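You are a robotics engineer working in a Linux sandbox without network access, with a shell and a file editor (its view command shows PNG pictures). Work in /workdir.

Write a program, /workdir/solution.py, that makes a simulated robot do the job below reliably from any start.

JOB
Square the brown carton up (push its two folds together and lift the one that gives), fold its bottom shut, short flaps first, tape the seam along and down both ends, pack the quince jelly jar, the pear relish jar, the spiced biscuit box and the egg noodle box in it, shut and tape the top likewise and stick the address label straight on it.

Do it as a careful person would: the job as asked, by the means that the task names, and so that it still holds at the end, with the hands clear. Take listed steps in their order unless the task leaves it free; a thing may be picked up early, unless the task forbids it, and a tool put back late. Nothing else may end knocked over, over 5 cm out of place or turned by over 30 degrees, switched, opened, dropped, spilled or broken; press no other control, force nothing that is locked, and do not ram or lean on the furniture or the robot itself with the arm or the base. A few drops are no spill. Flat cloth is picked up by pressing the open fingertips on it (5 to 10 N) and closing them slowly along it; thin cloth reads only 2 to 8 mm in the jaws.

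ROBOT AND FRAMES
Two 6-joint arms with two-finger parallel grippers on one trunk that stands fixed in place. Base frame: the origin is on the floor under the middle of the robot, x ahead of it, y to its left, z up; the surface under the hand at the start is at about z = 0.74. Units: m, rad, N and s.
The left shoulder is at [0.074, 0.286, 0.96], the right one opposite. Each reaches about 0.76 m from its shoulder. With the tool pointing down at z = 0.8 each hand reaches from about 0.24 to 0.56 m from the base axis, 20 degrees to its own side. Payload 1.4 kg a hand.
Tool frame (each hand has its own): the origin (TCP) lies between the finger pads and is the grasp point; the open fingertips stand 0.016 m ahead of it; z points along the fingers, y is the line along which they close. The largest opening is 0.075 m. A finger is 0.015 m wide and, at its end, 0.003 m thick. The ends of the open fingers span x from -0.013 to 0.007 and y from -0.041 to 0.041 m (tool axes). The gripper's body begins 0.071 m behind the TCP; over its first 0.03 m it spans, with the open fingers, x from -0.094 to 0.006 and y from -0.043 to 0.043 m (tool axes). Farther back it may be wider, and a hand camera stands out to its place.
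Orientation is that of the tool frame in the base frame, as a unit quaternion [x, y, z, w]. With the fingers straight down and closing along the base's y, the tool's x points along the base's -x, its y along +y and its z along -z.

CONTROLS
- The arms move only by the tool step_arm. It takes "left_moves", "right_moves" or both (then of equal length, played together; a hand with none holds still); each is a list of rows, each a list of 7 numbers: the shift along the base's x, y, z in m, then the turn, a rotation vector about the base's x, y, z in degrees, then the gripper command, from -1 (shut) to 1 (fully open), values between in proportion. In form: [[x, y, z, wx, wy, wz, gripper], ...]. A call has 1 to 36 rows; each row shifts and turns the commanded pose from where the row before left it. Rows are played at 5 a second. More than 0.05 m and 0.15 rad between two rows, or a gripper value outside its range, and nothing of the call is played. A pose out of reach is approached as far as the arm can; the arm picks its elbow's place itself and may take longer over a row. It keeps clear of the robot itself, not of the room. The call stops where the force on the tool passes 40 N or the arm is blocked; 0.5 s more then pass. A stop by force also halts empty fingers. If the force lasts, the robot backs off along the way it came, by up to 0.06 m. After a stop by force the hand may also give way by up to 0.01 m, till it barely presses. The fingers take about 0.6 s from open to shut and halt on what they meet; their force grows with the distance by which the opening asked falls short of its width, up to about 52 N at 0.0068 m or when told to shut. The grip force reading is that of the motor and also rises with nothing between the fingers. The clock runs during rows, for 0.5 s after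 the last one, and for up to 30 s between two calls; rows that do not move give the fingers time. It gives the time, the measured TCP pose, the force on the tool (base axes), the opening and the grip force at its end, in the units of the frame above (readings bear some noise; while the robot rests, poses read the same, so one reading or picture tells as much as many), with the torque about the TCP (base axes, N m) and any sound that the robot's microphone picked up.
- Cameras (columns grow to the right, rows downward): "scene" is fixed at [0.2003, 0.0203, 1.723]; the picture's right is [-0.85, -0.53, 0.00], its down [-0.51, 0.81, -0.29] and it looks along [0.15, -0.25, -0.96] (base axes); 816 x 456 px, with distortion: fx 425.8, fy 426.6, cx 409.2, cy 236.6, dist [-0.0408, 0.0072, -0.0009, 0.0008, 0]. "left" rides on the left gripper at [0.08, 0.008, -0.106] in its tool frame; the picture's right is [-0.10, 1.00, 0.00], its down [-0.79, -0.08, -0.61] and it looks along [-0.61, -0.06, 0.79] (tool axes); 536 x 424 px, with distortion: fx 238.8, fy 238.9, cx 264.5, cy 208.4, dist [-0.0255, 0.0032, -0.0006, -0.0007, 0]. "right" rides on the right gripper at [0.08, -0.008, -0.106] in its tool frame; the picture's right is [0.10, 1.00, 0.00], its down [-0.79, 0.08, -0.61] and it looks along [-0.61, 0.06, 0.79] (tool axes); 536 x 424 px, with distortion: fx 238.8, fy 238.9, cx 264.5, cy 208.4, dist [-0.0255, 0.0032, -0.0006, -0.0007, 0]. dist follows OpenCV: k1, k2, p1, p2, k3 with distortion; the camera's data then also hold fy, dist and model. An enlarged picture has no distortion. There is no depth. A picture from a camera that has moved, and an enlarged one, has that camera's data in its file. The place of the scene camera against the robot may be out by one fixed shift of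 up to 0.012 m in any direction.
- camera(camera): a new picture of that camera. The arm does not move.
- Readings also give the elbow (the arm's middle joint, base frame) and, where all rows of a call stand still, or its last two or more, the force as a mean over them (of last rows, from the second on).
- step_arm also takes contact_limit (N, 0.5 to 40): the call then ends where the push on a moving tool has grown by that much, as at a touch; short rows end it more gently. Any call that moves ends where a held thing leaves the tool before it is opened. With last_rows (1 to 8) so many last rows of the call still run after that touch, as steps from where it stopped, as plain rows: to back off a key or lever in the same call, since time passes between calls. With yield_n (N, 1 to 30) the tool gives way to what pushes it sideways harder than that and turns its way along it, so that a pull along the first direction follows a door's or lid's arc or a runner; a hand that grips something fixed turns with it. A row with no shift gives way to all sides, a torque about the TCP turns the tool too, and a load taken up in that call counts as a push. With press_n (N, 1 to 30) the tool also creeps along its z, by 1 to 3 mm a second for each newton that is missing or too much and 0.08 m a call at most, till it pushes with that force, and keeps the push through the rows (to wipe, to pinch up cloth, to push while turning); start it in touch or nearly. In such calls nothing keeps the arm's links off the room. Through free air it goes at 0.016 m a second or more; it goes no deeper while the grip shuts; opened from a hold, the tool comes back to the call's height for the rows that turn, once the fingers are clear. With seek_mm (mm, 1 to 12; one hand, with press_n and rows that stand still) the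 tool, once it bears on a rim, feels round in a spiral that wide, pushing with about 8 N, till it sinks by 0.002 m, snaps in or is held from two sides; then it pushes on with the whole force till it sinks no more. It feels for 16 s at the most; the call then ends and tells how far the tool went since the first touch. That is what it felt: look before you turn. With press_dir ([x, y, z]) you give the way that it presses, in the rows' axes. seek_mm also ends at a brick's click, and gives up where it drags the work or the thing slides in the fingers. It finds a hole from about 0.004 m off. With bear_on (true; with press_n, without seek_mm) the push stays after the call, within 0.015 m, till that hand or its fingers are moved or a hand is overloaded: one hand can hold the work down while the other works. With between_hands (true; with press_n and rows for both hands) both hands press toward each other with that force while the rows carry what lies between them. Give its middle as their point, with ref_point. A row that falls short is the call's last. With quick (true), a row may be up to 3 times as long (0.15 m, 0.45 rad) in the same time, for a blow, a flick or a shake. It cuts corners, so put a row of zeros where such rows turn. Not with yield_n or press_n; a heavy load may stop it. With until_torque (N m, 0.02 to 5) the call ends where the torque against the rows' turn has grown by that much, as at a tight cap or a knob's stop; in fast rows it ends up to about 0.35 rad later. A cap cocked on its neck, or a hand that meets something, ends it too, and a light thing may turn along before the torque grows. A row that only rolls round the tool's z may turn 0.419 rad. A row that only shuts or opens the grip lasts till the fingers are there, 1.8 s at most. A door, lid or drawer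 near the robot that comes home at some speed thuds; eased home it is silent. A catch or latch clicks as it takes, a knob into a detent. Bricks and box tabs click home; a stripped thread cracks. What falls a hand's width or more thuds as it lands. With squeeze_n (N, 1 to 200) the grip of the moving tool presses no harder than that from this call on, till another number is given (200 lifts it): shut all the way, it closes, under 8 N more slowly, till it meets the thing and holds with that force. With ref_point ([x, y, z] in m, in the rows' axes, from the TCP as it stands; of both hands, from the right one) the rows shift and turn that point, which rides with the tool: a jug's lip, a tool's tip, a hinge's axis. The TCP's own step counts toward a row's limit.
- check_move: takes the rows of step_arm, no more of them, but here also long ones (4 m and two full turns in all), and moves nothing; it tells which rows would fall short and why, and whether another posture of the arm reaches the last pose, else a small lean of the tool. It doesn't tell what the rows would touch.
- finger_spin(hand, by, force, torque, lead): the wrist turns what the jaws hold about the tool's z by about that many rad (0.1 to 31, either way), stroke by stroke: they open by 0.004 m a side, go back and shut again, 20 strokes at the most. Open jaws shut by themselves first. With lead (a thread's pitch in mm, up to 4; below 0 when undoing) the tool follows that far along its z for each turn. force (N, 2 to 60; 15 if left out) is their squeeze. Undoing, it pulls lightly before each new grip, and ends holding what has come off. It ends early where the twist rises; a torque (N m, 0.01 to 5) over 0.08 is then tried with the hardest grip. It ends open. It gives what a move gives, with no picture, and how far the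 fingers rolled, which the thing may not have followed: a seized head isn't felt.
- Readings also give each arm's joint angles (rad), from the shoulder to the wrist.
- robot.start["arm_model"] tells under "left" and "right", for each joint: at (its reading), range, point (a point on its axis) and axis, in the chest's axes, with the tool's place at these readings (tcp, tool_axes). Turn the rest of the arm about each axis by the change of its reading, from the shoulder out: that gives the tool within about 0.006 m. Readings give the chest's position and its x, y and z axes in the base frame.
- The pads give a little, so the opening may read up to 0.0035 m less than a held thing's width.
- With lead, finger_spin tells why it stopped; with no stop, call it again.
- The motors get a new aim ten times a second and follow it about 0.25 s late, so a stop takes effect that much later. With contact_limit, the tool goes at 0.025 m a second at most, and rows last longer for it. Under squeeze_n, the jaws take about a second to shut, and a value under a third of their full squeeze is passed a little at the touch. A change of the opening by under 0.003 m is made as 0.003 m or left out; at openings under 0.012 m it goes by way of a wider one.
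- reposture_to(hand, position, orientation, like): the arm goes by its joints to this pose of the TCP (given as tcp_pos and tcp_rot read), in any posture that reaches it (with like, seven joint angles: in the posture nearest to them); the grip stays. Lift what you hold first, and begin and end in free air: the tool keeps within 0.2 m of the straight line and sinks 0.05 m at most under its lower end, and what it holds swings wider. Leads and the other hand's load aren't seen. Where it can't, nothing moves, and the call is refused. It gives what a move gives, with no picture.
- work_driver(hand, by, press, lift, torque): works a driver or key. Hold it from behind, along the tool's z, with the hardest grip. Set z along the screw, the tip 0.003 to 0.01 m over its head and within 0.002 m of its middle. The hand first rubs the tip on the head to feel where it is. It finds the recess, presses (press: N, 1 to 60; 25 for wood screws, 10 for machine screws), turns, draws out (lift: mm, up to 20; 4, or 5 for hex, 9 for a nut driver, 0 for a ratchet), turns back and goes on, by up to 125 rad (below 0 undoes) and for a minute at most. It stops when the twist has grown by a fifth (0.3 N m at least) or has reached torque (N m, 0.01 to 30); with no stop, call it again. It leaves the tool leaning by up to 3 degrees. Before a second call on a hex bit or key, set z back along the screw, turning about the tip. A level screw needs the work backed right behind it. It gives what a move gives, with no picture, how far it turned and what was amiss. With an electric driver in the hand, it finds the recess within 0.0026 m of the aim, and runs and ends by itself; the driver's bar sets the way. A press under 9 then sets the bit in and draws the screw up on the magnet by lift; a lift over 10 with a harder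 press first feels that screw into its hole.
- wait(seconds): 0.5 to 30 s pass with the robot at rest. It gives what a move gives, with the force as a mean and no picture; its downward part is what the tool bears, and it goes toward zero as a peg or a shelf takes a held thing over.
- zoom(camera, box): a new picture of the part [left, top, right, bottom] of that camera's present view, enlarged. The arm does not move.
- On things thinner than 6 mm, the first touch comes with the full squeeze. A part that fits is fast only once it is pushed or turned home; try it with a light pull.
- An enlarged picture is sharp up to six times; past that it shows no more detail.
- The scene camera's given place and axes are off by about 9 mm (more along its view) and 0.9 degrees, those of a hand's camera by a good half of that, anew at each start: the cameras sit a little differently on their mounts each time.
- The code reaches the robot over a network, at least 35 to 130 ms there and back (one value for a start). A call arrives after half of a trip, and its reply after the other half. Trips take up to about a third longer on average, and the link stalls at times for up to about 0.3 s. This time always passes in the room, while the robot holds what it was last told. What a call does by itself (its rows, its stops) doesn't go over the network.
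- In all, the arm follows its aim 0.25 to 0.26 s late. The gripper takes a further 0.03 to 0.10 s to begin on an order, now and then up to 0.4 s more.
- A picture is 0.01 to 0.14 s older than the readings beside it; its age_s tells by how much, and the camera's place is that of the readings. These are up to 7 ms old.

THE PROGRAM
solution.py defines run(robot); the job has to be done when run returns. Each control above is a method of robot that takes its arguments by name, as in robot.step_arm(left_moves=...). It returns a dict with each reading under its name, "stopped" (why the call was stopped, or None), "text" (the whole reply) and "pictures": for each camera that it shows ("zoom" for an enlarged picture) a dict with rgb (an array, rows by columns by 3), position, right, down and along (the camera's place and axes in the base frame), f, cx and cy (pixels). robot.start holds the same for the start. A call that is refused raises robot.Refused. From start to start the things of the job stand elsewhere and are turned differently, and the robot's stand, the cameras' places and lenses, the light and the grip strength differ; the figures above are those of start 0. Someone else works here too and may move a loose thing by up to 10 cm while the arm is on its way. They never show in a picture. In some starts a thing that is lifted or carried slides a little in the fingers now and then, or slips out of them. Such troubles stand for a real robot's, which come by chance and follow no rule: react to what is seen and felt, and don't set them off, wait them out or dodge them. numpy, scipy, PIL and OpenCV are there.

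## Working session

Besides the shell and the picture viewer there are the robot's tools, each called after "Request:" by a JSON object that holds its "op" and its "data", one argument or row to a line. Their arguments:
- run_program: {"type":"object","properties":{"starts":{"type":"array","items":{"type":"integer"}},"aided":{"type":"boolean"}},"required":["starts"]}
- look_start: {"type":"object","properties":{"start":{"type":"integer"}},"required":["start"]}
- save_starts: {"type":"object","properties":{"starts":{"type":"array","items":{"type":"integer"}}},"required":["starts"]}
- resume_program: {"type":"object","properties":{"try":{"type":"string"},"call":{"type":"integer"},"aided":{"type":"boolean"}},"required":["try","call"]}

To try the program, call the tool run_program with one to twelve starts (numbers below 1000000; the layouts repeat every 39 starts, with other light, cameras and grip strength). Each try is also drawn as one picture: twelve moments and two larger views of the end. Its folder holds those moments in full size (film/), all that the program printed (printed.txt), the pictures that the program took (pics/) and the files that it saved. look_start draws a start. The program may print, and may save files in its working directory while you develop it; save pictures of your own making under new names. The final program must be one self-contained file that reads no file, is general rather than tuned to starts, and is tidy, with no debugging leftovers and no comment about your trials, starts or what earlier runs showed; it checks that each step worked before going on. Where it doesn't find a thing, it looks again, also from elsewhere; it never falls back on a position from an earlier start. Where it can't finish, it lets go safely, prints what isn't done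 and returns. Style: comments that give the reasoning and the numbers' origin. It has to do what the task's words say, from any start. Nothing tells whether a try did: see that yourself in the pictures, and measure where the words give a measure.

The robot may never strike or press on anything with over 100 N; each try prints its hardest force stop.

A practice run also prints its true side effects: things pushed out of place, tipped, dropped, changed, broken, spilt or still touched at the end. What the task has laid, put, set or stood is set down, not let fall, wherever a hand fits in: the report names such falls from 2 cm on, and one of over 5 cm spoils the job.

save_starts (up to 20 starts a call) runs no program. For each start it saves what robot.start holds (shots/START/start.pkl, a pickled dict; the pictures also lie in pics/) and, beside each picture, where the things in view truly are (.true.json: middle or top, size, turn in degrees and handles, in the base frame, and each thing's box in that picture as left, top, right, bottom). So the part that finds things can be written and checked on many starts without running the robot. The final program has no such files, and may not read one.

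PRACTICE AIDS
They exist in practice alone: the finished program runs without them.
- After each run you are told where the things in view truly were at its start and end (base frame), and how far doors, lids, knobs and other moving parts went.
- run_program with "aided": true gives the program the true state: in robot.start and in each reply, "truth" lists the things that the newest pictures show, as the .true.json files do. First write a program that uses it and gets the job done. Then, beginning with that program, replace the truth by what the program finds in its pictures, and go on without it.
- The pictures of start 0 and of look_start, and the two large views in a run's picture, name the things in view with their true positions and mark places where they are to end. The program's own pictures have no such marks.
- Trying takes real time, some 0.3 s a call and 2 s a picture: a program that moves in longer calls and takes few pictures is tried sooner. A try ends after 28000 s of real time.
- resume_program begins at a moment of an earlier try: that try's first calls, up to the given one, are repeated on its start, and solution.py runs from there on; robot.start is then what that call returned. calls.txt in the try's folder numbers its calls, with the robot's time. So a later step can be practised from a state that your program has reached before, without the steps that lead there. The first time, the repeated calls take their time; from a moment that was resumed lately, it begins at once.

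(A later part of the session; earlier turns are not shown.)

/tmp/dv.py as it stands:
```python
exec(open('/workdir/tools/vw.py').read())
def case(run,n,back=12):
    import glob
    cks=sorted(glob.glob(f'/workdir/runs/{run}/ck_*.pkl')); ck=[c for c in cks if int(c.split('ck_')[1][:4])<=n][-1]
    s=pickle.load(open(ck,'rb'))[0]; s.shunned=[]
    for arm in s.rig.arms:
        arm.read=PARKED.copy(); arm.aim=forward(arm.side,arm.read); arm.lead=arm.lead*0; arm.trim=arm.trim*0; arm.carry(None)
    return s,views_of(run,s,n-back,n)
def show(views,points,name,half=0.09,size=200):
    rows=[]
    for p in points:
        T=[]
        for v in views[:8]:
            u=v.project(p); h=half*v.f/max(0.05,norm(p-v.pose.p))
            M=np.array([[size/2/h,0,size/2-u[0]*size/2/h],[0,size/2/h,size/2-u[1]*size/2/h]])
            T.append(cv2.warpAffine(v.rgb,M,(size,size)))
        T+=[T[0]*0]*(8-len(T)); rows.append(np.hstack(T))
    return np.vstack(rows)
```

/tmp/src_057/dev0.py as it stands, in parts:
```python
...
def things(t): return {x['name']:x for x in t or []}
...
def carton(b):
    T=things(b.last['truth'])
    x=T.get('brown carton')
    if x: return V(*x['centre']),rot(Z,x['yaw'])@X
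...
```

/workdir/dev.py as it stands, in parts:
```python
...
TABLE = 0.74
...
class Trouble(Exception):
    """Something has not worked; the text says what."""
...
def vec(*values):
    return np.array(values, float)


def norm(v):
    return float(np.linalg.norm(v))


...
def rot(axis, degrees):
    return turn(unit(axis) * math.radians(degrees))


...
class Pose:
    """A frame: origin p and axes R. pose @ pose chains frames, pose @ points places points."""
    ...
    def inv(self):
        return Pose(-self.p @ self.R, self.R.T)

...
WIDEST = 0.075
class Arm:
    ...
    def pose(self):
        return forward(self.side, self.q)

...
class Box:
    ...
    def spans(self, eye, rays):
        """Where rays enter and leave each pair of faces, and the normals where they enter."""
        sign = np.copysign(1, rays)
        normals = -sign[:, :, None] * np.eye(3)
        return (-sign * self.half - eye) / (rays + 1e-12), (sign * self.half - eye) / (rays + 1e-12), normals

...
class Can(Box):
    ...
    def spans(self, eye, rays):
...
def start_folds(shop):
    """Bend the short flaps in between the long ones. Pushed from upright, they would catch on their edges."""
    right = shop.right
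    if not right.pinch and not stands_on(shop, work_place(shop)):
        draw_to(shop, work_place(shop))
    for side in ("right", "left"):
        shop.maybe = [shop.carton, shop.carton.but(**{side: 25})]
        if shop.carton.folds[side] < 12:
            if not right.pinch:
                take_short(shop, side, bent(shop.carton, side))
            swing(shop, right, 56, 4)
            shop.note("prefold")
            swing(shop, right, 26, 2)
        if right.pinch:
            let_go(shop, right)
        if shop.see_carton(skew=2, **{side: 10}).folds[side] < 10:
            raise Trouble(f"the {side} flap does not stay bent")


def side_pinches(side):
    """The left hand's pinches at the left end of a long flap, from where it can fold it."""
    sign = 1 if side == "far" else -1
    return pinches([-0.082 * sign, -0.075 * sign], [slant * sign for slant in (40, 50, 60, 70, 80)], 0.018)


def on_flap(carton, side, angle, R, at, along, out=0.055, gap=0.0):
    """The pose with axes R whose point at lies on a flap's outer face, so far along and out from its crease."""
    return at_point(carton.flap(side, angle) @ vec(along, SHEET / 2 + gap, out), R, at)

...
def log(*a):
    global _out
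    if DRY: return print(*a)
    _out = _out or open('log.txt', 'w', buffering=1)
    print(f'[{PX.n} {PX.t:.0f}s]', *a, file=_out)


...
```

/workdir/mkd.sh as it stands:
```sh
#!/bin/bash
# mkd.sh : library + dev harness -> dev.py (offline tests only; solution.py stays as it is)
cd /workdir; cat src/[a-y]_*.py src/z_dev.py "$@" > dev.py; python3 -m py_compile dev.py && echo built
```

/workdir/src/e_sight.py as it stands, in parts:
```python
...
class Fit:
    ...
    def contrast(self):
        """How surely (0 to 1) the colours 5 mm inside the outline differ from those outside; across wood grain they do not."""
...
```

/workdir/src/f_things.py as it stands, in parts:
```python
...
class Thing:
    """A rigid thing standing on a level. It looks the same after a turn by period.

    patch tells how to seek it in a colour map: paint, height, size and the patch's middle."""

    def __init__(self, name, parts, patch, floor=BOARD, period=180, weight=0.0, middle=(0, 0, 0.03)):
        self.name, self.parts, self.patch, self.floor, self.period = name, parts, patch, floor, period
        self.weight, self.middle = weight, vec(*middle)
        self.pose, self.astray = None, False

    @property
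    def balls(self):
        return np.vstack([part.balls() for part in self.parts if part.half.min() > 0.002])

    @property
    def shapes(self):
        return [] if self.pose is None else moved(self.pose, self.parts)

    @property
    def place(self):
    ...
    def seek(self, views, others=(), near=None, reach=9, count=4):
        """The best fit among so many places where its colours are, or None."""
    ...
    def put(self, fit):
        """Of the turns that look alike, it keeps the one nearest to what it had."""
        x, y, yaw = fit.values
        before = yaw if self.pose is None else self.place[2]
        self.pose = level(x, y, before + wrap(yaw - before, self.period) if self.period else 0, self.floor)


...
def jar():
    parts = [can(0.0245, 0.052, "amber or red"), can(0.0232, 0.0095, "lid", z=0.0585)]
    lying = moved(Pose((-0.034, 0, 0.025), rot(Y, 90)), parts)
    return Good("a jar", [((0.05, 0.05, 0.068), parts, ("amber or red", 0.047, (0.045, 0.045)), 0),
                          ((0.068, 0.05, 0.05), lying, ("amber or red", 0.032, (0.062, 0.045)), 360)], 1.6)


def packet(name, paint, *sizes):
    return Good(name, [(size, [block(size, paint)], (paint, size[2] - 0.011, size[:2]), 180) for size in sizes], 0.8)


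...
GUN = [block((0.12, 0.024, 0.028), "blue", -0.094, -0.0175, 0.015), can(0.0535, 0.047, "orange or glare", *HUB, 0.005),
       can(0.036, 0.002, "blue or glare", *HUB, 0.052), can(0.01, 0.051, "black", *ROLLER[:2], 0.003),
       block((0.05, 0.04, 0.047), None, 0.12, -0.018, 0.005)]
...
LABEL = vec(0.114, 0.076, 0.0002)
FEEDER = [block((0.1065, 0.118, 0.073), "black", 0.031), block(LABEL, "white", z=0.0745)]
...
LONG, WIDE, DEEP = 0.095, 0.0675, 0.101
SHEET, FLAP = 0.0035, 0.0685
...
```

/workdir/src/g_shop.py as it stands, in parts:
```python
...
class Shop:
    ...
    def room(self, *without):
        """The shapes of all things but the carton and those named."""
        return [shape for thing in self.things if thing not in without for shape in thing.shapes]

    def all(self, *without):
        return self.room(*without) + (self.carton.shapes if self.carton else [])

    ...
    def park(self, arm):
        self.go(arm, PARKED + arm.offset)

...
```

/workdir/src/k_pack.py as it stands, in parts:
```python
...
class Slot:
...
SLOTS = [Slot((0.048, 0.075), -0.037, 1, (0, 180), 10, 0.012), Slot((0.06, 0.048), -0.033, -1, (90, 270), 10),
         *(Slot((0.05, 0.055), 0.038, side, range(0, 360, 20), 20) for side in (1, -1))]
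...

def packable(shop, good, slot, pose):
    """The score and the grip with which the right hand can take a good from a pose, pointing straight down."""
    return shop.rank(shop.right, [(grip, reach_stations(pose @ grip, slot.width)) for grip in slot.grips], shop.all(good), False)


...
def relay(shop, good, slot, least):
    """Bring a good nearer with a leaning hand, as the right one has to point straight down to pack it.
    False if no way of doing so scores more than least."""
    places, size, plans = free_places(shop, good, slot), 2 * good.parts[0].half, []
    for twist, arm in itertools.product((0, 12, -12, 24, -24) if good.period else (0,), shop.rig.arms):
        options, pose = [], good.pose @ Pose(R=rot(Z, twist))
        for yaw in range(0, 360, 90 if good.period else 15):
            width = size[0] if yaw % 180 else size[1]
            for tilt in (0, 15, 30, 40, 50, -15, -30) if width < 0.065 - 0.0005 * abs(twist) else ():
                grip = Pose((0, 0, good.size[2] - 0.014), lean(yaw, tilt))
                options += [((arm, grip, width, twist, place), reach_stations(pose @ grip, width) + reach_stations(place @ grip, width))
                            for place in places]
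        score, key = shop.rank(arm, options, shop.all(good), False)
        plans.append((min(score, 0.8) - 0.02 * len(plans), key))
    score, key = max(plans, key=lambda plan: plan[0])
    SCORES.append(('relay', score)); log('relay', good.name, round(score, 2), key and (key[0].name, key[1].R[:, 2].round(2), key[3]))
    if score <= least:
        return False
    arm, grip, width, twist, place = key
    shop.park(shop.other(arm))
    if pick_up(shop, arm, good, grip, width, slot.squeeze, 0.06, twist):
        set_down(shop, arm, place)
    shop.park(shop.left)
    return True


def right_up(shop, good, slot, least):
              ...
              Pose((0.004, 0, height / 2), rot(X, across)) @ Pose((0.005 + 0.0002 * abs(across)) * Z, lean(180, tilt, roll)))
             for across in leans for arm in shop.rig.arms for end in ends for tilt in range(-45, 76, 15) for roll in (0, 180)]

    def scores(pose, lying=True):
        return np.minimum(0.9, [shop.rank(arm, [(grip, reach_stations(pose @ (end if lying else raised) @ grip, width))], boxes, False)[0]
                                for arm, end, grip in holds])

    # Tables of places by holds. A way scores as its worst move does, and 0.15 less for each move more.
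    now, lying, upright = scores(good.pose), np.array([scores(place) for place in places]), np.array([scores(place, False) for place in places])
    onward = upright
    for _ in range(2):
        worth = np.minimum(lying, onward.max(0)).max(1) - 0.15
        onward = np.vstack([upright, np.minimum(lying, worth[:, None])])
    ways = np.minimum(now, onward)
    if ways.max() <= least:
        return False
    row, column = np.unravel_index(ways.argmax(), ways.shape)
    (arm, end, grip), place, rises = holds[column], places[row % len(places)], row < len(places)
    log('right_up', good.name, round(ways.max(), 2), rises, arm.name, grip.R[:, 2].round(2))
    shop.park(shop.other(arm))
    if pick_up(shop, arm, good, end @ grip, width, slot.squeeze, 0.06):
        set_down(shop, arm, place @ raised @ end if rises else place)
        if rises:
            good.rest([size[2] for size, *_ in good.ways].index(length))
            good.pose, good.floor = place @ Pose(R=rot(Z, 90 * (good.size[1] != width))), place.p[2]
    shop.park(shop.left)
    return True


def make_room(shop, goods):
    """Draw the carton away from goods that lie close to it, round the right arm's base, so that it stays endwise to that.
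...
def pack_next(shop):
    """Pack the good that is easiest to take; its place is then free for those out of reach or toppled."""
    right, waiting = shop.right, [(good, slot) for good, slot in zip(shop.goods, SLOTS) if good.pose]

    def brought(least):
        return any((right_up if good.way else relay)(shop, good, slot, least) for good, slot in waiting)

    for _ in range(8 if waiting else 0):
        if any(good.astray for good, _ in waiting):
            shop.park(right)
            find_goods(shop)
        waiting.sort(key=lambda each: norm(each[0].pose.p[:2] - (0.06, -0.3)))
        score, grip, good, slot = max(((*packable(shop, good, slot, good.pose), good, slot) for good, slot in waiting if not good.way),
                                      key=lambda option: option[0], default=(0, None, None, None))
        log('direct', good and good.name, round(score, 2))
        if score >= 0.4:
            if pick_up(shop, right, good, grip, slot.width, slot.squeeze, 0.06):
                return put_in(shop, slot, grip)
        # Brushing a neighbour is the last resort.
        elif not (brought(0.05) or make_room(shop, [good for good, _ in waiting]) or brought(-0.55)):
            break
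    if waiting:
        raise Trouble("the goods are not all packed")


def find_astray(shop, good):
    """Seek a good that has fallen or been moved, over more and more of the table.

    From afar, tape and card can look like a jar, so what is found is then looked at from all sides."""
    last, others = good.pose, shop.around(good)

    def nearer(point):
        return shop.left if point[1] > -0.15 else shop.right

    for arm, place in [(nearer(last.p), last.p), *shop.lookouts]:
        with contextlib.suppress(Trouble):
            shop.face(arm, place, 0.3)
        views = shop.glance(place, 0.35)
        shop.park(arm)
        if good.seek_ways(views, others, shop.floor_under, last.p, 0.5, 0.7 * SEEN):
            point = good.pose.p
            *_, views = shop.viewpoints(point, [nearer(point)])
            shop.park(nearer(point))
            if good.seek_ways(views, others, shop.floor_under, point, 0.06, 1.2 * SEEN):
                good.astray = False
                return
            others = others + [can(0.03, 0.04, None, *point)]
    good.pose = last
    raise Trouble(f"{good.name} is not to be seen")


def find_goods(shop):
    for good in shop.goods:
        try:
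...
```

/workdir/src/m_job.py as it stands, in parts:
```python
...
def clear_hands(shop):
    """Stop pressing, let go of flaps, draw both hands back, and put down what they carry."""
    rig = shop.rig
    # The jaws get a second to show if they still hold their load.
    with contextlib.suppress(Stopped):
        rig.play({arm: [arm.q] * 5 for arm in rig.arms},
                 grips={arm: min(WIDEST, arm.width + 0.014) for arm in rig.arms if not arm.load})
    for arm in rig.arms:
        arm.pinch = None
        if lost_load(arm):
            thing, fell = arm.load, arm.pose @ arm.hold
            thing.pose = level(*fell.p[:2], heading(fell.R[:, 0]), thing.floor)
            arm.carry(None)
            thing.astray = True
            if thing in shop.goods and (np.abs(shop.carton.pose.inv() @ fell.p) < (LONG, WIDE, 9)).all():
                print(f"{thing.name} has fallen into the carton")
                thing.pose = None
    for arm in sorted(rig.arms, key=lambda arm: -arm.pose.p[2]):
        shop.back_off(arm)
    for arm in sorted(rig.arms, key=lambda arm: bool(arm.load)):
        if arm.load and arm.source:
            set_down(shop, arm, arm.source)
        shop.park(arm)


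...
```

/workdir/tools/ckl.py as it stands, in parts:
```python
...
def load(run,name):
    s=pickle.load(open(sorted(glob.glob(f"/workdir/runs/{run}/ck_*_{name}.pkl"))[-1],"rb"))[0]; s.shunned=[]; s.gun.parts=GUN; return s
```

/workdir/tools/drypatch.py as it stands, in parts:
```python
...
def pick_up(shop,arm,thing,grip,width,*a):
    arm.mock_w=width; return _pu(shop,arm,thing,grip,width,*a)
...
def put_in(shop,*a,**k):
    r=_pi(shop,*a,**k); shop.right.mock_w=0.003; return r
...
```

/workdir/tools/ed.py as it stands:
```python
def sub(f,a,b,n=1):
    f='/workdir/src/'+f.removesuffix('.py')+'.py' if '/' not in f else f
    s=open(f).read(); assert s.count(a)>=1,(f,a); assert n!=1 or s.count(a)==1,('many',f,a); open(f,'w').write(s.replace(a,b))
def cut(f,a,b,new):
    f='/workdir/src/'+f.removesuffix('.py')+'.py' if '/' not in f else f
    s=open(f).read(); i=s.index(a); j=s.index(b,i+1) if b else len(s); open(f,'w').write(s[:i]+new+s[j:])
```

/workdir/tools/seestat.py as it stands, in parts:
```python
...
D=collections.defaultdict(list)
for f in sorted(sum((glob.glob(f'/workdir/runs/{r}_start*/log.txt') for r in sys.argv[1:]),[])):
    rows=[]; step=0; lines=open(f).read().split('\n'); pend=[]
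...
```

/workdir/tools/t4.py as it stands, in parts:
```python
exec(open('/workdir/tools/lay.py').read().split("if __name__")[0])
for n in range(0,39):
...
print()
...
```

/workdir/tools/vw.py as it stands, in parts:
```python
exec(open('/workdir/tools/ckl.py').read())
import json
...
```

```bash
cd /workdir; python3 - <<'EOF'
exec(open('/workdir/tools/ed.py').read())
sub('f_things','''    @property
    def lying(self):''','''    def under(self, point, margin=0.0):
        """Whether a point is in or over the opening, or within a margin of it."""
        return (np.abs(self.pose.inv() @ point)[:2] < (LONG + margin, WIDE + margin)).all()

    @property
    def lying(self):''')
sub('m_job','''(np.abs(shop.carton.pose.inv() @ fell.p) < (LONG, WIDE, 9)).all():''','''shop.carton.under(fell.p) and fell.p[2] < shop.carton.pose.p[2] + FLAP:''')
sub('k_pack','''    good.pose = last
    raise Trouble(f"{good.name} is not to be seen")
''','''    good.pose = last
    if not (shop.carton.floored and shop.carton.under(last.p, 0.015)):
        raise Trouble(f"{good.name} is not to be seen")
    print(f"{good.name} slipped over the carton and is not on the table; it is taken to have fallen in")
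    good.pose = None
''')
cut('k_pack','''    right, waiting = shop.right, [(good''','''def find_astray''','''    right = shop.right

    def brought(least):
        return any((right_up if good.way else relay)(shop, good, slot, least) for good, slot in waiting)

    for _ in range(8):
        if any(good.pose and good.astray for good in shop.goods):
            shop.park(right)
            find_goods(shop)
        waiting = sorted(((good, slot) for good, slot in zip(shop.goods, SLOTS) if good.pose),
                         key=lambda each: norm(each[0].pose.p[:2] - (0.06, -0.3)))
        if not waiting:
            return
        score, grip, good, slot = max(((*packable(shop, good, slot, good.pose), good, slot) for good, slot in waiting if not good.way),
                                      key=lambda option: option[0], default=(0, None, None, None))
        log('direct', good and good.name, round(score, 2))
        if score >= 0.4:
            if pick_up(shop, right, good, grip, slot.width, slot.squeeze, 0.06):
                return put_in(shop, slot, grip)
        # Brushing a neighbour is the last resort.
        elif not (brought(0.05) or make_room(shop, [good for good, _ in waiting]) or brought(-0.55)):
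            break
    raise Trouble("the goods are not all packed")


''')
sub('k_pack','''    now, lying, upright = scores(good.pose), np.array([scores(place) for place in places]), np.array([scores(place, False) for place in places])
''','''    twists = [twist for twist in (0, 24, -24) if spans(width, twist)]
    now = np.array([scores(good.pose @ Pose(R=rot(Z, twist))) - 0.1 * bool(twist) for twist in twists])
    lying, upright = np.array([scores(place) for place in places]), np.array([scores(place, False) for place in places])
''')
sub('k_pack','''    ways = np.minimum(now, onward)
''','''    ways = np.minimum(now.max(0), onward)
''')
sub('k_pack','''    if pick_up(shop, arm, good, end @ grip, width, slot.squeeze, 0.06):''','''    if pick_up(shop, arm, good, end @ grip, width, slot.squeeze, 0.06, twists[now[:, column].argmax()]):''')
sub('k_pack','''if width < 0.065 - 0.0005 * abs(twist) else ():''','''if spans(width, twist) else ():''')
sub('k_pack','''def packable(''','''def spans(width, twist):
    """Whether the open jaws go round a thing with 5 mm to spare on each side, when they are turned off square to it."""
    return width < WIDEST - 0.01 - 0.0005 * abs(twist)


def packable(''')
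sub('k_pack','''rises, arm.name, grip.R[:, 2].round(2))''','''rises, arm.name, grip.R[:, 2].round(2), twists[now[:, column].argmax()])''')
EOF
grep -n "^WIDEST" src/*.py; ./mkd.sh; cat /tmp/jarmc.py; cat tools/drypatch.py 2>/dev/null | head -30; cat tools/ckl.py
```

```text
src/b_rig.py:12:WIDEST = 0.075
built
exec(open('/workdir/tools/dryck.py').read()); Mock.reposture_to=lambda s,**k: s.rep()
import time
def trial(a):
    run,k,way,x,y,yaw,alone=a
    s=mock(run,'find_goods' if not glob.glob(f'/workdir/runs/{run}/ck_*_stand_to_pack.pkl') else 'stand_to_pack')
    goods=[packet("the biscuit box", "teal", (0.075, 0.048, 0.056), (0.075, 0.056, 0.048), (0.056, 0.048, 0.075)),packet("the noodle box", "purple", (0.06, 0.044, 0.066), (0.066, 0.06, 0.044), (0.066, 0.044, 0.06)),jar(),jar()]
    for g,o in zip(goods,s.goods): g.pose,g.floor=o.pose,o.floor
    s.goods=goods; s.things[:4]=goods
    for t in s.things: t.dropped=False
    g=s.goods[k]; g.rest(way); g.floor=s.floor_under((x,y)); g.pose=level(x,y,yaw,g.floor)
    for o in s.goods:
        if o is not g and (alone or norm(o.pose.p[:2]-(x,y))<0.075): o.pose=None
    if min(b.gaps(placed(g.pose,g.balls)).min() for b in s.carton.shapes+s.feeder.shapes+s.card.shapes)<0 or x<s.front(y)+0.01: return a,'x',0,[]
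    buf=io.StringIO(); t=time.time()
    try:
        with contextlib.redirect_stdout(buf):
            s.park(s.right); s.park(s.left)
            for _ in range(4): pack_next(s)
            start_folds(s)
        r='ok' if not any(g.pose for g in s.goods) else 'left'
    except Exception as e: r='ERR '+(str(e) if type(e).__name__=='Trouble' else traceback.format_exc()[-400:])
    L=buf.getvalue().split('\n')
    if '-v' in sys.argv: print('\n'.join(l[:200] for l in L if not l.startswith('NOTE')))
    return a,r,round(time.time()-t),[l[:60] for l in L if l.startswith(('right_up','ROOM'))]
import multiprocessing as mp, glob
if '-v' in sys.argv: print(trial(eval(sys.argv[2])))
else:
    rng=np.random.default_rng(int(sys.argv[1])); runs=['055_start45','056_start94','056_start116','056_start81']
    cases=[('055_start45',2,1,0.516,-0.104,42,True)]+[(str(rng.choice(runs)),2,1,round(rng.uniform(0.3,0.62),2),round(rng.uniform(-0.2,0.12),2),int(rng.uniform(-180,180)),True) for _ in range(int(sys.argv[2]))]
    c=collections.Counter()
    for r in mp.get_context('fork').Pool(2).imap(trial,cases):
        c[r[1][:40]]+=1
        if r[1]!='x' and (r[1]!='ok' or any('ROOM' in l for l in r[3])): print(r,flush=True)
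    print(c)
_pu=pick_up
def pick_up(shop,arm,thing,grip,width,*a):
    arm.mock_w=width; return _pu(shop,arm,thing,grip,width,*a)
_sd=set_down
def set_down(shop,arm,*a,**k):
    r=_sd(shop,arm,*a,**k); arm.mock_w=0.003; return r
_pi=put_in
def put_in(shop,*a,**k):
    r=_pi(shop,*a,**k); shop.right.mock_w=0.003; return r
white_at=lambda *a: True
_ro=roll
def roll(*a): _ro(*a); return True
JOB[0][1][0]=Shop.survey
import sys,runpy,pickle,glob
G=runpy.run_path('/workdir/dev.py')['run'].__globals__; G['_register'](); G['DRY']=True; globals().update({k:v for k,v in G.items() if not k.startswith('__')})
def load(run,name):
    s=pickle.load(open(sorted(glob.glob(f"/workdir/runs/{run}/ck_*_{name}.pkl"))[-1],"rb"))[0]; s.shunned=[]; s.gun.parts=GUN; return s
```

```bash
cd /workdir; export OMP_NUM_THREADS=1
python3 - <<'EOF'
s=open('/workdir/tools/ckl.py').read()
s=s.replace('s.gun.parts=GUN; return s','s.gun.parts=GUN; return renew(s)')
s+='''
def renew(s):
    for t in s.things: t.astray=False
    s.lookouts=[(arm, vec(x, y, TABLE)) for x in (0.42, 0.6) for arm, y in ((s.right, -0.55), (s.left, 0.1), (s.right, -0.2))]
    return s
'''
open('/workdir/tools/ckl.py','w').write(s)
s=open('/tmp/dv.py').read().replace("s=pickle.load(open(ck,'rb'))[0]; s.shunned=[]","s=renew(pickle.load(open(ck,'rb'))[0]); s.shunned=[]"); open('/tmp/dv.py','w').write(s)
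for f in ('/tmp/t4.py','/tmp/jarmc.py','/tmp/goodmc.py'):
    s=open(f).read().replace('.dropped','.astray'); open(f,'w').write(s)
EOF
cat > /tmp/sv.py <<'EOF'
exec(open('/tmp/dv.py').read())
import os,time
runs=sorted(os.path.basename(d) for r in sys.argv[1:] for d in glob.glob(f'/workdir/runs/{r}_start*'))
def one(run):
    ck=sorted(glob.glob(f'/workdir/runs/{run}/ck_*_survey.pkl'))
    if not ck: return run+' no ck'
    n=int(ck[0].split('ck_')[1][:4]); old,views=case(run,n,n-1)
    S=renew(pickle.load(open(ck[0],'rb'))[0])
    goods=[packet("the biscuit box", "teal", (0.075, 0.048, 0.056)),packet("the noodle box", "purple", (0.06, 0.044, 0.066)),jar(),jar()]
    S.goods=goods; S.things[:4]=goods; S.gun.parts=GUN
    for t in (S.feeder,S.gun,S.board,S.gun_board): t.pose=None
    out=f'{run} n={len(views)}'
    for t,o in zip((S.feeder,S.gun,*goods),(old.feeder,old.gun,*old.goods)):
        near=(S.feeder.pose.p,0.33) if t in goods else ()
        f=t.seek(views,S.room(),*near)
        if not f: out+=' NONE'; t.pose=o.pose; continue
        t.put(f); d=min(norm(f.values[:2]-x.pose.p[:2]) for x in (old.goods[2:] if 'jar' in t.name else [o]))
        out+=f' | {t.name.split()[1][:4]} {f.quality:.2f} c{f.contrast():.2f} d{1000*d:.0f}'
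    return out
import multiprocessing as mp
for r in mp.get_context('fork').Pool(2).imap(one,runs): print(r,flush=True)
EOF
ls runs | grep -c "^05[4569]"; time python3 /tmp/sv.py 054 055 056 059
```

```text
40multiprocessing.pool.RemoteTraceback: 
"""
Traceback (most recent call last):
  File "/tmp/sv.py", line 15, in one
    f=t.seek(views,S.room(),*near)
  File "/workdir/dev.py", line 1134, in seek
    shares = colour_map(views, paint, self.floor + height, others if self.weight else ())
  File "/workdir/dev.py", line 919, in colour_map
    total += shown * painted(colours_at(view, view.project(points)), paint)
                     ~~~~~~~^^^^^^^^^^^^^^^^^^^^^^^^^^^^^^^^^^^^^^^^^^^^^^^
  File "/workdir/dev.py", line 882, in painted
    low, high = np.array(PAINTS[paint], np.float32).T
                         ~~~~~~^^^^^^^
KeyError: ('white',)
"""

The above exception was the direct cause of the following exception:

Traceback (most recent call last):
  File "/tmp/sv.py", line 21, in <module>
    for r in mp.get_context('fork').Pool(2).imap(one,runs): print(r,flush=True)
             ~~~~~~~~~~~~~~~~~~~~~~~~~~~~~~~~~~~^^^^^^^^^^
KeyError: ('white',)

real	0m1.049s
user	0m1.045s
sys	0m0.234s
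```

```bash
cd /workdir; export OMP_NUM_THREADS=1
python3 - <<'EOF'
s=open('/tmp/sv.py').read()
s=s.replace("S.gun.parts=GUN\n","""S.feeder=Thing("the label feeder", FEEDER, ("white", 0.075, LABEL[:2]), period=360); S.gun=Thing("the tape gun", GUN, ("blue", 0.045, (0.12, 0.035), -0.094, -0.0175), period=360,weight=5.4, middle=(0.005, 0, 0.029)); S.things[4:6]=S.feeder,S.gun\n""")
s=s.replace("def one(run):","def one(run):\n    try: return one0(run)\n    except Exception as e: return f'{run} ERR {e!r}'\ndef one0(run):")
open('/tmp/sv.py','w').write(s)
EOF
time python3 /tmp/sv.py 054 055 056 059
```

```text
054_start40 n=17 | labe 0.45 c0.72 d1 | tape 0.42 c0.77 d1 | bisc 0.44 c0.87 d1 | nood 0.45 c0.92 d1 | jar 0.44 c0.81 d1 | jar 0.43 c0.86 d2
054_start41 n=17 | labe 0.32 c0.62 d1 | tape 0.51 c0.74 d1 | bisc 0.37 c0.80 d1 | nood 0.35 c0.85 d1 | jar 0.38 c0.82 d2 | jar 0.40 c0.78 d2
054_start44 n=17 | labe 0.49 c0.70 d0 | tape 0.48 c0.76 d1 | bisc 0.47 c0.90 d2 | nood 0.48 c0.91 d1 | jar 0.43 c0.82 d1 | jar 0.46 c0.83 d1
054_start54 n=17 | labe 0.45 c0.67 d2 | tape 0.41 c0.77 d2 | bisc 0.39 c0.83 d2 | nood 0.48 c0.90 d2 | jar 0.40 c0.79 d1 | jar 0.41 c0.86 d1
054_start57 n=17 | labe 0.40 c0.68 d1 | tape 0.42 c0.78 d2 | bisc 0.50 c0.85 d2 | nood 0.54 c0.93 d2 | jar 0.47 c0.83 d4 | jar 0.42 c0.82 d3
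054_start64 n=17 | labe 0.47 c0.69 d4 | tape 0.55 c0.77 d1 | bisc 0.43 c0.89 d1 | nood 0.46 c0.89 d2 | jar 0.45 c0.83 d2 | jar 0.44 c0.84 d3
054_start67 n=17 | labe 0.42 c0.66 d3 | tape 0.57 c0.80 d1 | bisc 0.40 c0.89 d1 | nood 0.43 c0.90 d1 | jar 0.42 c0.81 d2 | jar 0.41 c0.82 d1
054_start72 n=17 | labe 0.47 c0.72 d2 | tape 0.46 c0.76 d2 | bisc 0.47 c0.90 d1 | nood 0.51 c0.92 d1 | jar 0.45 c0.80 d1 | jar 0.48 c0.86 d2
055_start101 n=17 | labe 0.40 c0.69 d1 | tape 0.50 c0.77 d1 | bisc 0.42 c0.86 d2 | nood 0.46 c0.93 d1 | jar 0.43 c0.85 d3 | jar 0.44 c0.86 d2
055_start103 n=17 | labe 0.44 c0.70 d3 | tape 0.57 c0.78 d1 | bisc 0.48 c0.90 d3 | nood 0.50 c0.91 d2 | jar 0.48 c0.83 d3 | jar 0.45 c0.83 d2
055_start106 n=17 | labe 0.41 c0.66 d2 | tape 0.48 c0.73 d1 | bisc 0.36 c0.88 d1 | nood 0.43 c0.89 d1 | jar 0.44 c0.82 d2 | jar 0.40 c0.85 d1
055_start109 n=17 | labe 0.46 c0.70 d3 | tape 0.42 c0.75 d6 | bisc 0.46 c0.83 d4 | nood 0.50 c0.92 d3 | jar 0.46 c0.81 d1 | jar 0.48 c0.86 d2
055_start45 n=17 | labe 0.45 c0.78 d2 | tape 0.41 c0.76 d1 | bisc 0.38 c0.85 d3 | nood 0.49 c0.93 d4 | jar 0.45 c0.88 d4 | jar 0.43 c0.87 d5
055_start50 n=17 | labe 0.43 c0.78 d2 | tape 0.55 c0.82 d2 | bisc 0.43 c0.85 d2 | nood 0.46 c0.93 d1 | jar 0.42 c0.88 d0 | jar 0.41 c0.90 d1
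055_start79 n=17 | labe 0.46 c0.71 d3 | tape 0.43 c0.80 d2 | bisc 0.45 c0.88 d2 | nood 0.49 c0.93 d1 | jar 0.45 c0.81 d1 | jar 0.44 c0.84 d1
055_start93 n=17 | labe 0.39 c0.65 d2 | tape 0.47 c0.72 d1 | bisc 0.40 c0.86 d1 | nood 0.45 c0.90 d1 | jar 0.43 c0.81 d0 | jar 0.41 c0.79 d0
056_start106 n=17 | labe 0.41 c0.67 d3 | tape 0.45 c0.71 d1 | bisc 0.37 c0.88 d1 | nood 0.43 c0.89 d3 | jar 0.44 c0.82 d1 | jar 0.41 c0.85 d1
056_start109 n=17 | labe 0.46 c0.70 d4 | tape 0.42 c0.75 d5 | bisc 0.43 c0.83 d3 | nood 0.49 c0.89 d4 | jar 0.44 c0.80 d1 | jar 0.45 c0.85 d3
056_start114 n=17 | labe 0.47 c0.73 d2 | tape 0.49 c0.82 d1 | bisc 0.44 c0.88 d0 | nood 0.47 c0.93 d1 | jar 0.41 c0.81 d2 | jar 0.43 c0.86 d0
056_start116 n=17 | labe 0.42 c0.72 d1 | tape 0.51 c0.79 d1 | bisc 0.41 c0.88 d0 | nood 0.52 c0.93 d1 | jar 0.42 c0.82 d3 | jar 0.44 c0.83 d3
056_start50 n=17 | labe 0.45 c0.78 d1 | tape 0.54 c0.82 d2 | bisc 0.47 c0.85 d1 | nood 0.49 c0.94 d1 | jar 0.43 c0.88 d3 | jar 0.42 c0.91 d0
056_start81 n=17 | labe 0.41 c0.67 d0 | tape 0.51 c0.80 d1 | bisc 0.46 c0.86 d1 | nood 0.46 c0.92 d1 | jar 0.46 c0.81 d1 | jar 0.45 c0.83 d1
056_start82 n=17 | labe 0.45 c0.70 d1 | tape 0.45 c0.75 d6 | bisc 0.45 c0.89 d1 | nood 0.43 c0.92 d1 | jar 0.45 c0.85 d2 | jar 0.44 c0.82 d3
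056_start85 n=17 | labe 0.47 c0.71 d2 | tape 0.51 c0.80 d1 | bisc 0.44 c0.88 d2 | nood 0.42 c0.89 d2 | jar 0.47 c0.84 d1 | jar 0.48 c0.86 d2
056_start88 n=17 | labe 0.47 c0.70 d3 | tape 0.37 c0.77 d5 | bisc 0.45 c0.90 d1 | nood 0.47 c0.92 d2 | jar 0.48 c0.83 d1 | jar 0.47 c0.85 d2
056_start91 n=17 | labe 0.47 c0.73 d0 | tape 0.48 c0.75 d2 | bisc 0.45 c0.88 d2 | nood 0.43 c0.93 d2 | jar 0.41 c0.83 d2 | jar 0.45 c0.85 d1
056_start94 n=17 | labe 0.42 c0.65 d3 | tape 0.41 c0.71 d2 | bisc 0.41 c0.85 d2 | nood 0.44 c0.90 d1 | jar 0.42 c0.79 d1 | jar 0.40 c0.82 d1
056_start98 n=17 | labe 0.52 c0.74 d3 | tape 0.47 c0.79 d1 | bisc 0.43 c0.89 d2 | nood 0.50 c0.94 d1 | jar 0.45 c0.87 d3 | jar 0.51 c0.87 d0
059_start13 n=17 | labe 0.45 c0.70 d1 | tape 0.41 c0.74 d0 | bisc 0.43 c0.87 d2 | nood 0.40 c0.91 d2 | jar 0.41 c0.82 d1 | jar 0.42 c0.82 d1
059_start16 n=17 | labe 0.44 c0.69 d1 | tape 0.44 c0.69 d1 | bisc 0.41 c0.86 d0 | nood 0.47 c0.90 d2 | jar 0.47 c0.81 d0 | jar 0.47 c0.84 d2
059_start19 n=17 | labe 0.41 c0.66 d3 | tape 0.40 c0.75 d2 | bisc 0.40 c0.88 d4 | nood 0.43 c0.89 d1 | jar 0.41 c0.81 d2 | jar 0.40 c0.82 d1
059_start2 n=17 | labe 0.48 c0.68 d1 | tape 0.54 c0.82 d1 | bisc 0.43 c0.84 d1 | nood 0.49 c0.90 d1 | jar 0.43 c0.81 d2 | jar 0.47 c0.81 d1
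059_start24 n=17 | labe 0.38 c0.66 d2 | tape 0.55 c0.82 d1 | bisc 0.41 c0.84 d2 | nood 0.45 c0.92 d3 | jar 0.43 c0.81 d2 | jar 0.44 c0.78 d1
059_start31 n=17 | labe 0.41 c0.71 d2 | tape 0.41 c0.73 d1 | bisc 0.45 c0.88 d1 | nood 0.48 c0.92 d1 | jar 0.46 c0.80 d1 | jar 0.43 c0.86 d1
059_start35 n=17 | labe 0.47 c0.70 d2 | tape 0.40 c0.73 d5 | bisc 0.41 c0.85 d3 | nood 0.47 c0.91 d1 | jar 0.47 c0.81 d1 | jar 0.46 c0.82 d0
059_start38 n=17 | labe 0.48 c0.73 d1 | tape 0.51 c0.81 d2 | bisc 0.43 c0.88 d1 | nood 0.52 c0.94 d2 | jar 0.46 c0.82 d2 | jar 0.49 c0.85 d1
059_start4 n=17 | labe 0.39 c0.65 d0 | tape 0.46 c0.75 d2 | bisc 0.46 c0.88 d2 | nood 0.45 c0.90 d1 | jar 0.46 c0.82 d2 | jar 0.41 c0.81 d1
059_start44 n=17 | labe 0.47 c0.71 d1 | tape 0.48 c0.78 d1 | bisc 0.44 c0.90 d2 | nood 0.43 c0.91 d1 | jar 0.44 c0.80 d0 | jar 0.41 c0.83 d2
059_start45 n=17 | labe 0.44 c0.77 d2 | tape 0.44 c0.76 d2 | bisc 0.37 c0.86 d3 | nood 0.47 c0.93 d5 | jar 0.44 c0.87 d5 | jar 0.42 c0.88 d6
059_start50 n=17 | labe 0.45 c0.77 d2 | tape 0.53 c0.83 d1 | bisc 0.46 c0.84 d1 | nood 0.49 c0.93 d1 | jar 0.42 c0.88 d1 | jar 0.43 c0.89 d1
real	3m56.592s
user	7m31.045s
sys	0m13.017s
```

```bash
cd /workdir; for r in 053 054 055 056 057; do for d in runs/${r}_start*; do echo "$(basename $d): $(grep -v '^call\|^staged' $d/printed.txt | cut -c1-70 | head -3 | tr '\n' '|')"; done; done | grep -v ": The job is done.|$" | cut -c1-230; grep -h "ROOM" runs/059_start*/log.txt | head; (export OMP_NUM_THREADS=1; timeout 280 python3 tools/dry.py 0 6 11 13 20 27 2>&1 | tail -12)
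```

```text
053_start11: FAILED in open Trouble('the left hand has no room to work') call 54 t=|
053_start16: FAILED in seam2 Trouble('the right arm was stopped on its way') call 8|
053_start28: FAILED in spin Trouble('the left arm was stopped on its way') call 372|
053_start9: FAILED in spin Trouble('the left arm was stopped on its way') call 381|
054_start40: fold_shut: the short flaps are not flat|fold_shut: the short flaps are not flat|tape_end: the right hand cannot reach [ 0.4  -0.38  0.94]|
054_start41: fold_shut: the short flaps are not flat|tape_seam: no tape came off along the seam|tape_seam: the carton is not to be seen|
054_start44: fold_shut: the short flaps are not flat|tape_end: stopped in row 7 (right hand): the arm was blocked; the comm|turn_round: stopped in row 2 (right hand): the force on the tool passe|
054_start54: fold_shut: the short flaps are not flat|fold_shut: the short flaps are not flat|fold_shut: the short flaps are not flat|
054_start57: turn_round: the carton does not turn|turn_round: the carton does not turn|turn_round: the carton does not turn|
054_start64: fold_shut: the short flaps are not flat|turn_round: the carton does not turn|turn_endwise: the carton does not turn|
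054_start67: turn_round: the carton does not turn|pack_next: a pose was out of reach|turn_round: stopped in row 2 (right hand): the force on the tool passe|
054_start72: fold_shut: the short flaps are not flat|The job is done.|
055_start101: fold_shut: stopped in row 9 (left hand): the arm was blocked (hand on |fold_shut: stopped in row 9 (left hand): the arm was blocked (hand on |tape_seam: no tape came off along the seam|
055_start103: tape_end: a pose was out of reach|tape_end: a pose was out of reach|tape_end: a pose was out of reach|
055_start106: tape_seam: the right hand has no room to work|tape_seam: the right hand has no room to work|tape_seam: the right hand has no room to work|
055_start109: tape_end: the carton does not turn|tape_end: the carton does not turn|tape_end: the carton does not turn|
055_start45: tape_seam: no tape came off along the seam|The job is done.|
055_start50: open_carton: a pose was out of reach|open_carton: a pose was out of reach|open_carton: a pose was out of reach|
055_start93: tape_seam: stopped in row 4 (right hand): the held thing left the tool|tape_end: stopped in row 6 (right hand): the held thing left the tool;|tape_end: the right hand has no room to work|
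056_start109: tape_end: stopped in row 6 (right hand): the held thing left the tool;|The job is done.|
056_start116: pack_next: stopped in row 6 (right hand): the held thing left the tool|tape_end: stopped in row 2 (left hand): the held thing left the tool; |The job is done.|
056_start50: open_carton: the flat carton does not open|open_carton: a pose was out of reach|open_carton: a pose was out of reach|
056_start81: lay_over: the carton has not gone over|pack_next: stopped in row 6 (right hand): the held thing left the tool|The job is done.|
056_start82: tape_end: the tape has not stuck to the end wall|take_label: the label feeder is not to be seen|The job is done.|
056_start85: pack_next: stopped in row 6 (right hand): the held thing left the tool|tape_end: stopped in row 3 (left hand): the held thing left the tool; |take_label: the label feeder is not to be seen|
056_start88: tape_end: the tape has not stuck to the end wall|tape_end: the tape has not stuck to the end wall|The job is done.|
056_start94: fold_shut: the short flaps are not flat|tape_seam: no tape came off along the seam|pack_next: stopped in row 11 (right hand): the held thing left the too|
056_start98: tape_end: stopped in row 3 (left hand): the held thing left the tool; |pack_next: stopped in row 5 (right hand): the held thing left the tool|pack_next: stopped in row 5 (left hand): the held thing left the tool;|
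057_start200: take_label: the label is out of reach|The job is done.|
057_start201: pack_next: stopped in row 1 (right hand): the held thing left the tool|pack_next: the goods are not all packed|pack_next: the goods are not all packed|
057_start203: tape_end: stopped in row 8 (right hand): the held thing left the tool;|tape_end: the right hand has no room to work|tape_end: the right hand has no room to work|
057_start204: tape_end: stopped in row 5 (right hand): the held thing left the tool;|pack_next: stopped in row 6 (left hand): the held thing left the tool;|tape_end: stopped in row 2 (left hand): the held thing left the tool; |
057_start206: open_carton: a pose was out of reach|The job is done.|
057_start208: return_gun: stopped in row 3 (right hand): the held thing left the too|The job is done.|
057_start210: pack_next: stopped in row 6 (right hand): the held thing left the tool|The job is done.|
057_start211: return_gun: stopped in row 4 (right hand): the held thing left the too|The job is done.|
[888 1490s] ROOM 0.025 0.042 [ 0.399 -0.297  0.843]
[1129 2024s] ROOM 0.053 0.069 [ 0.377 -0.165  0.843]
[1140 2050s] ROOM 0.054 0.071 [ 0.377 -0.165  0.843]
[682 1033s] ROOM -0.017 -0.017 [ 0.412 -0.268  0.843]
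[697 1062s] ROOM 0.004 0.004 [ 0.412 -0.268  0.843]
[718 1104s] ROOM 0.004 0.004 [ 0.413 -0.268  0.843]
[739 1136s] ROOM 0.02 0.022 [ 0.41  -0.25   0.843]
[757 1159s] ROOM -0.008 -0.008 [ 0.412 -0.269  0.843]
[777 1184s] ROOM -0.01 -0.01 [ 0.412 -0.269  0.843]
[942 1398s] ROOM 0.012 0.015 [ 0.425 -0.38   0.843]
ok 6 of 6 time 1169
<pin_lower_flap:1707 push_folds:1746> median 1.12 worst 0.52(11) 1.12(0) 1.12(13) 1.12(27) 1.16(20)
<take_flap:1815 take_short:1883> median 0.76 worst 0.09(0) 0.09(6) 0.09(11) 0.09(13) 0.09(20)
<press_shorts:1996 fold_shut:2055> median 0.58 worst 0.39(11) 0.58(0) 0.58(0) 0.58(6) 0.58(6)
<take_flap:1815 fold_long:2030> median 1.0 worst 0.47(6) 0.47(11) 0.66(0) 0.74(0) 0.74(6)
<choose_both:2411 lay_over:2517> median 1.32 worst 0.73(11) 1.15(0) 1.32(6) 1.32(13) 1.32(20)
label median 0.99 worst 0.59(20) 0.9(6) 0.91(0) 1.06(11) 1.08(13)
relay median 0.8 worst 0.68(6) 0.8(6) 0.8(6) 0.8(6) 0.8(11)
```

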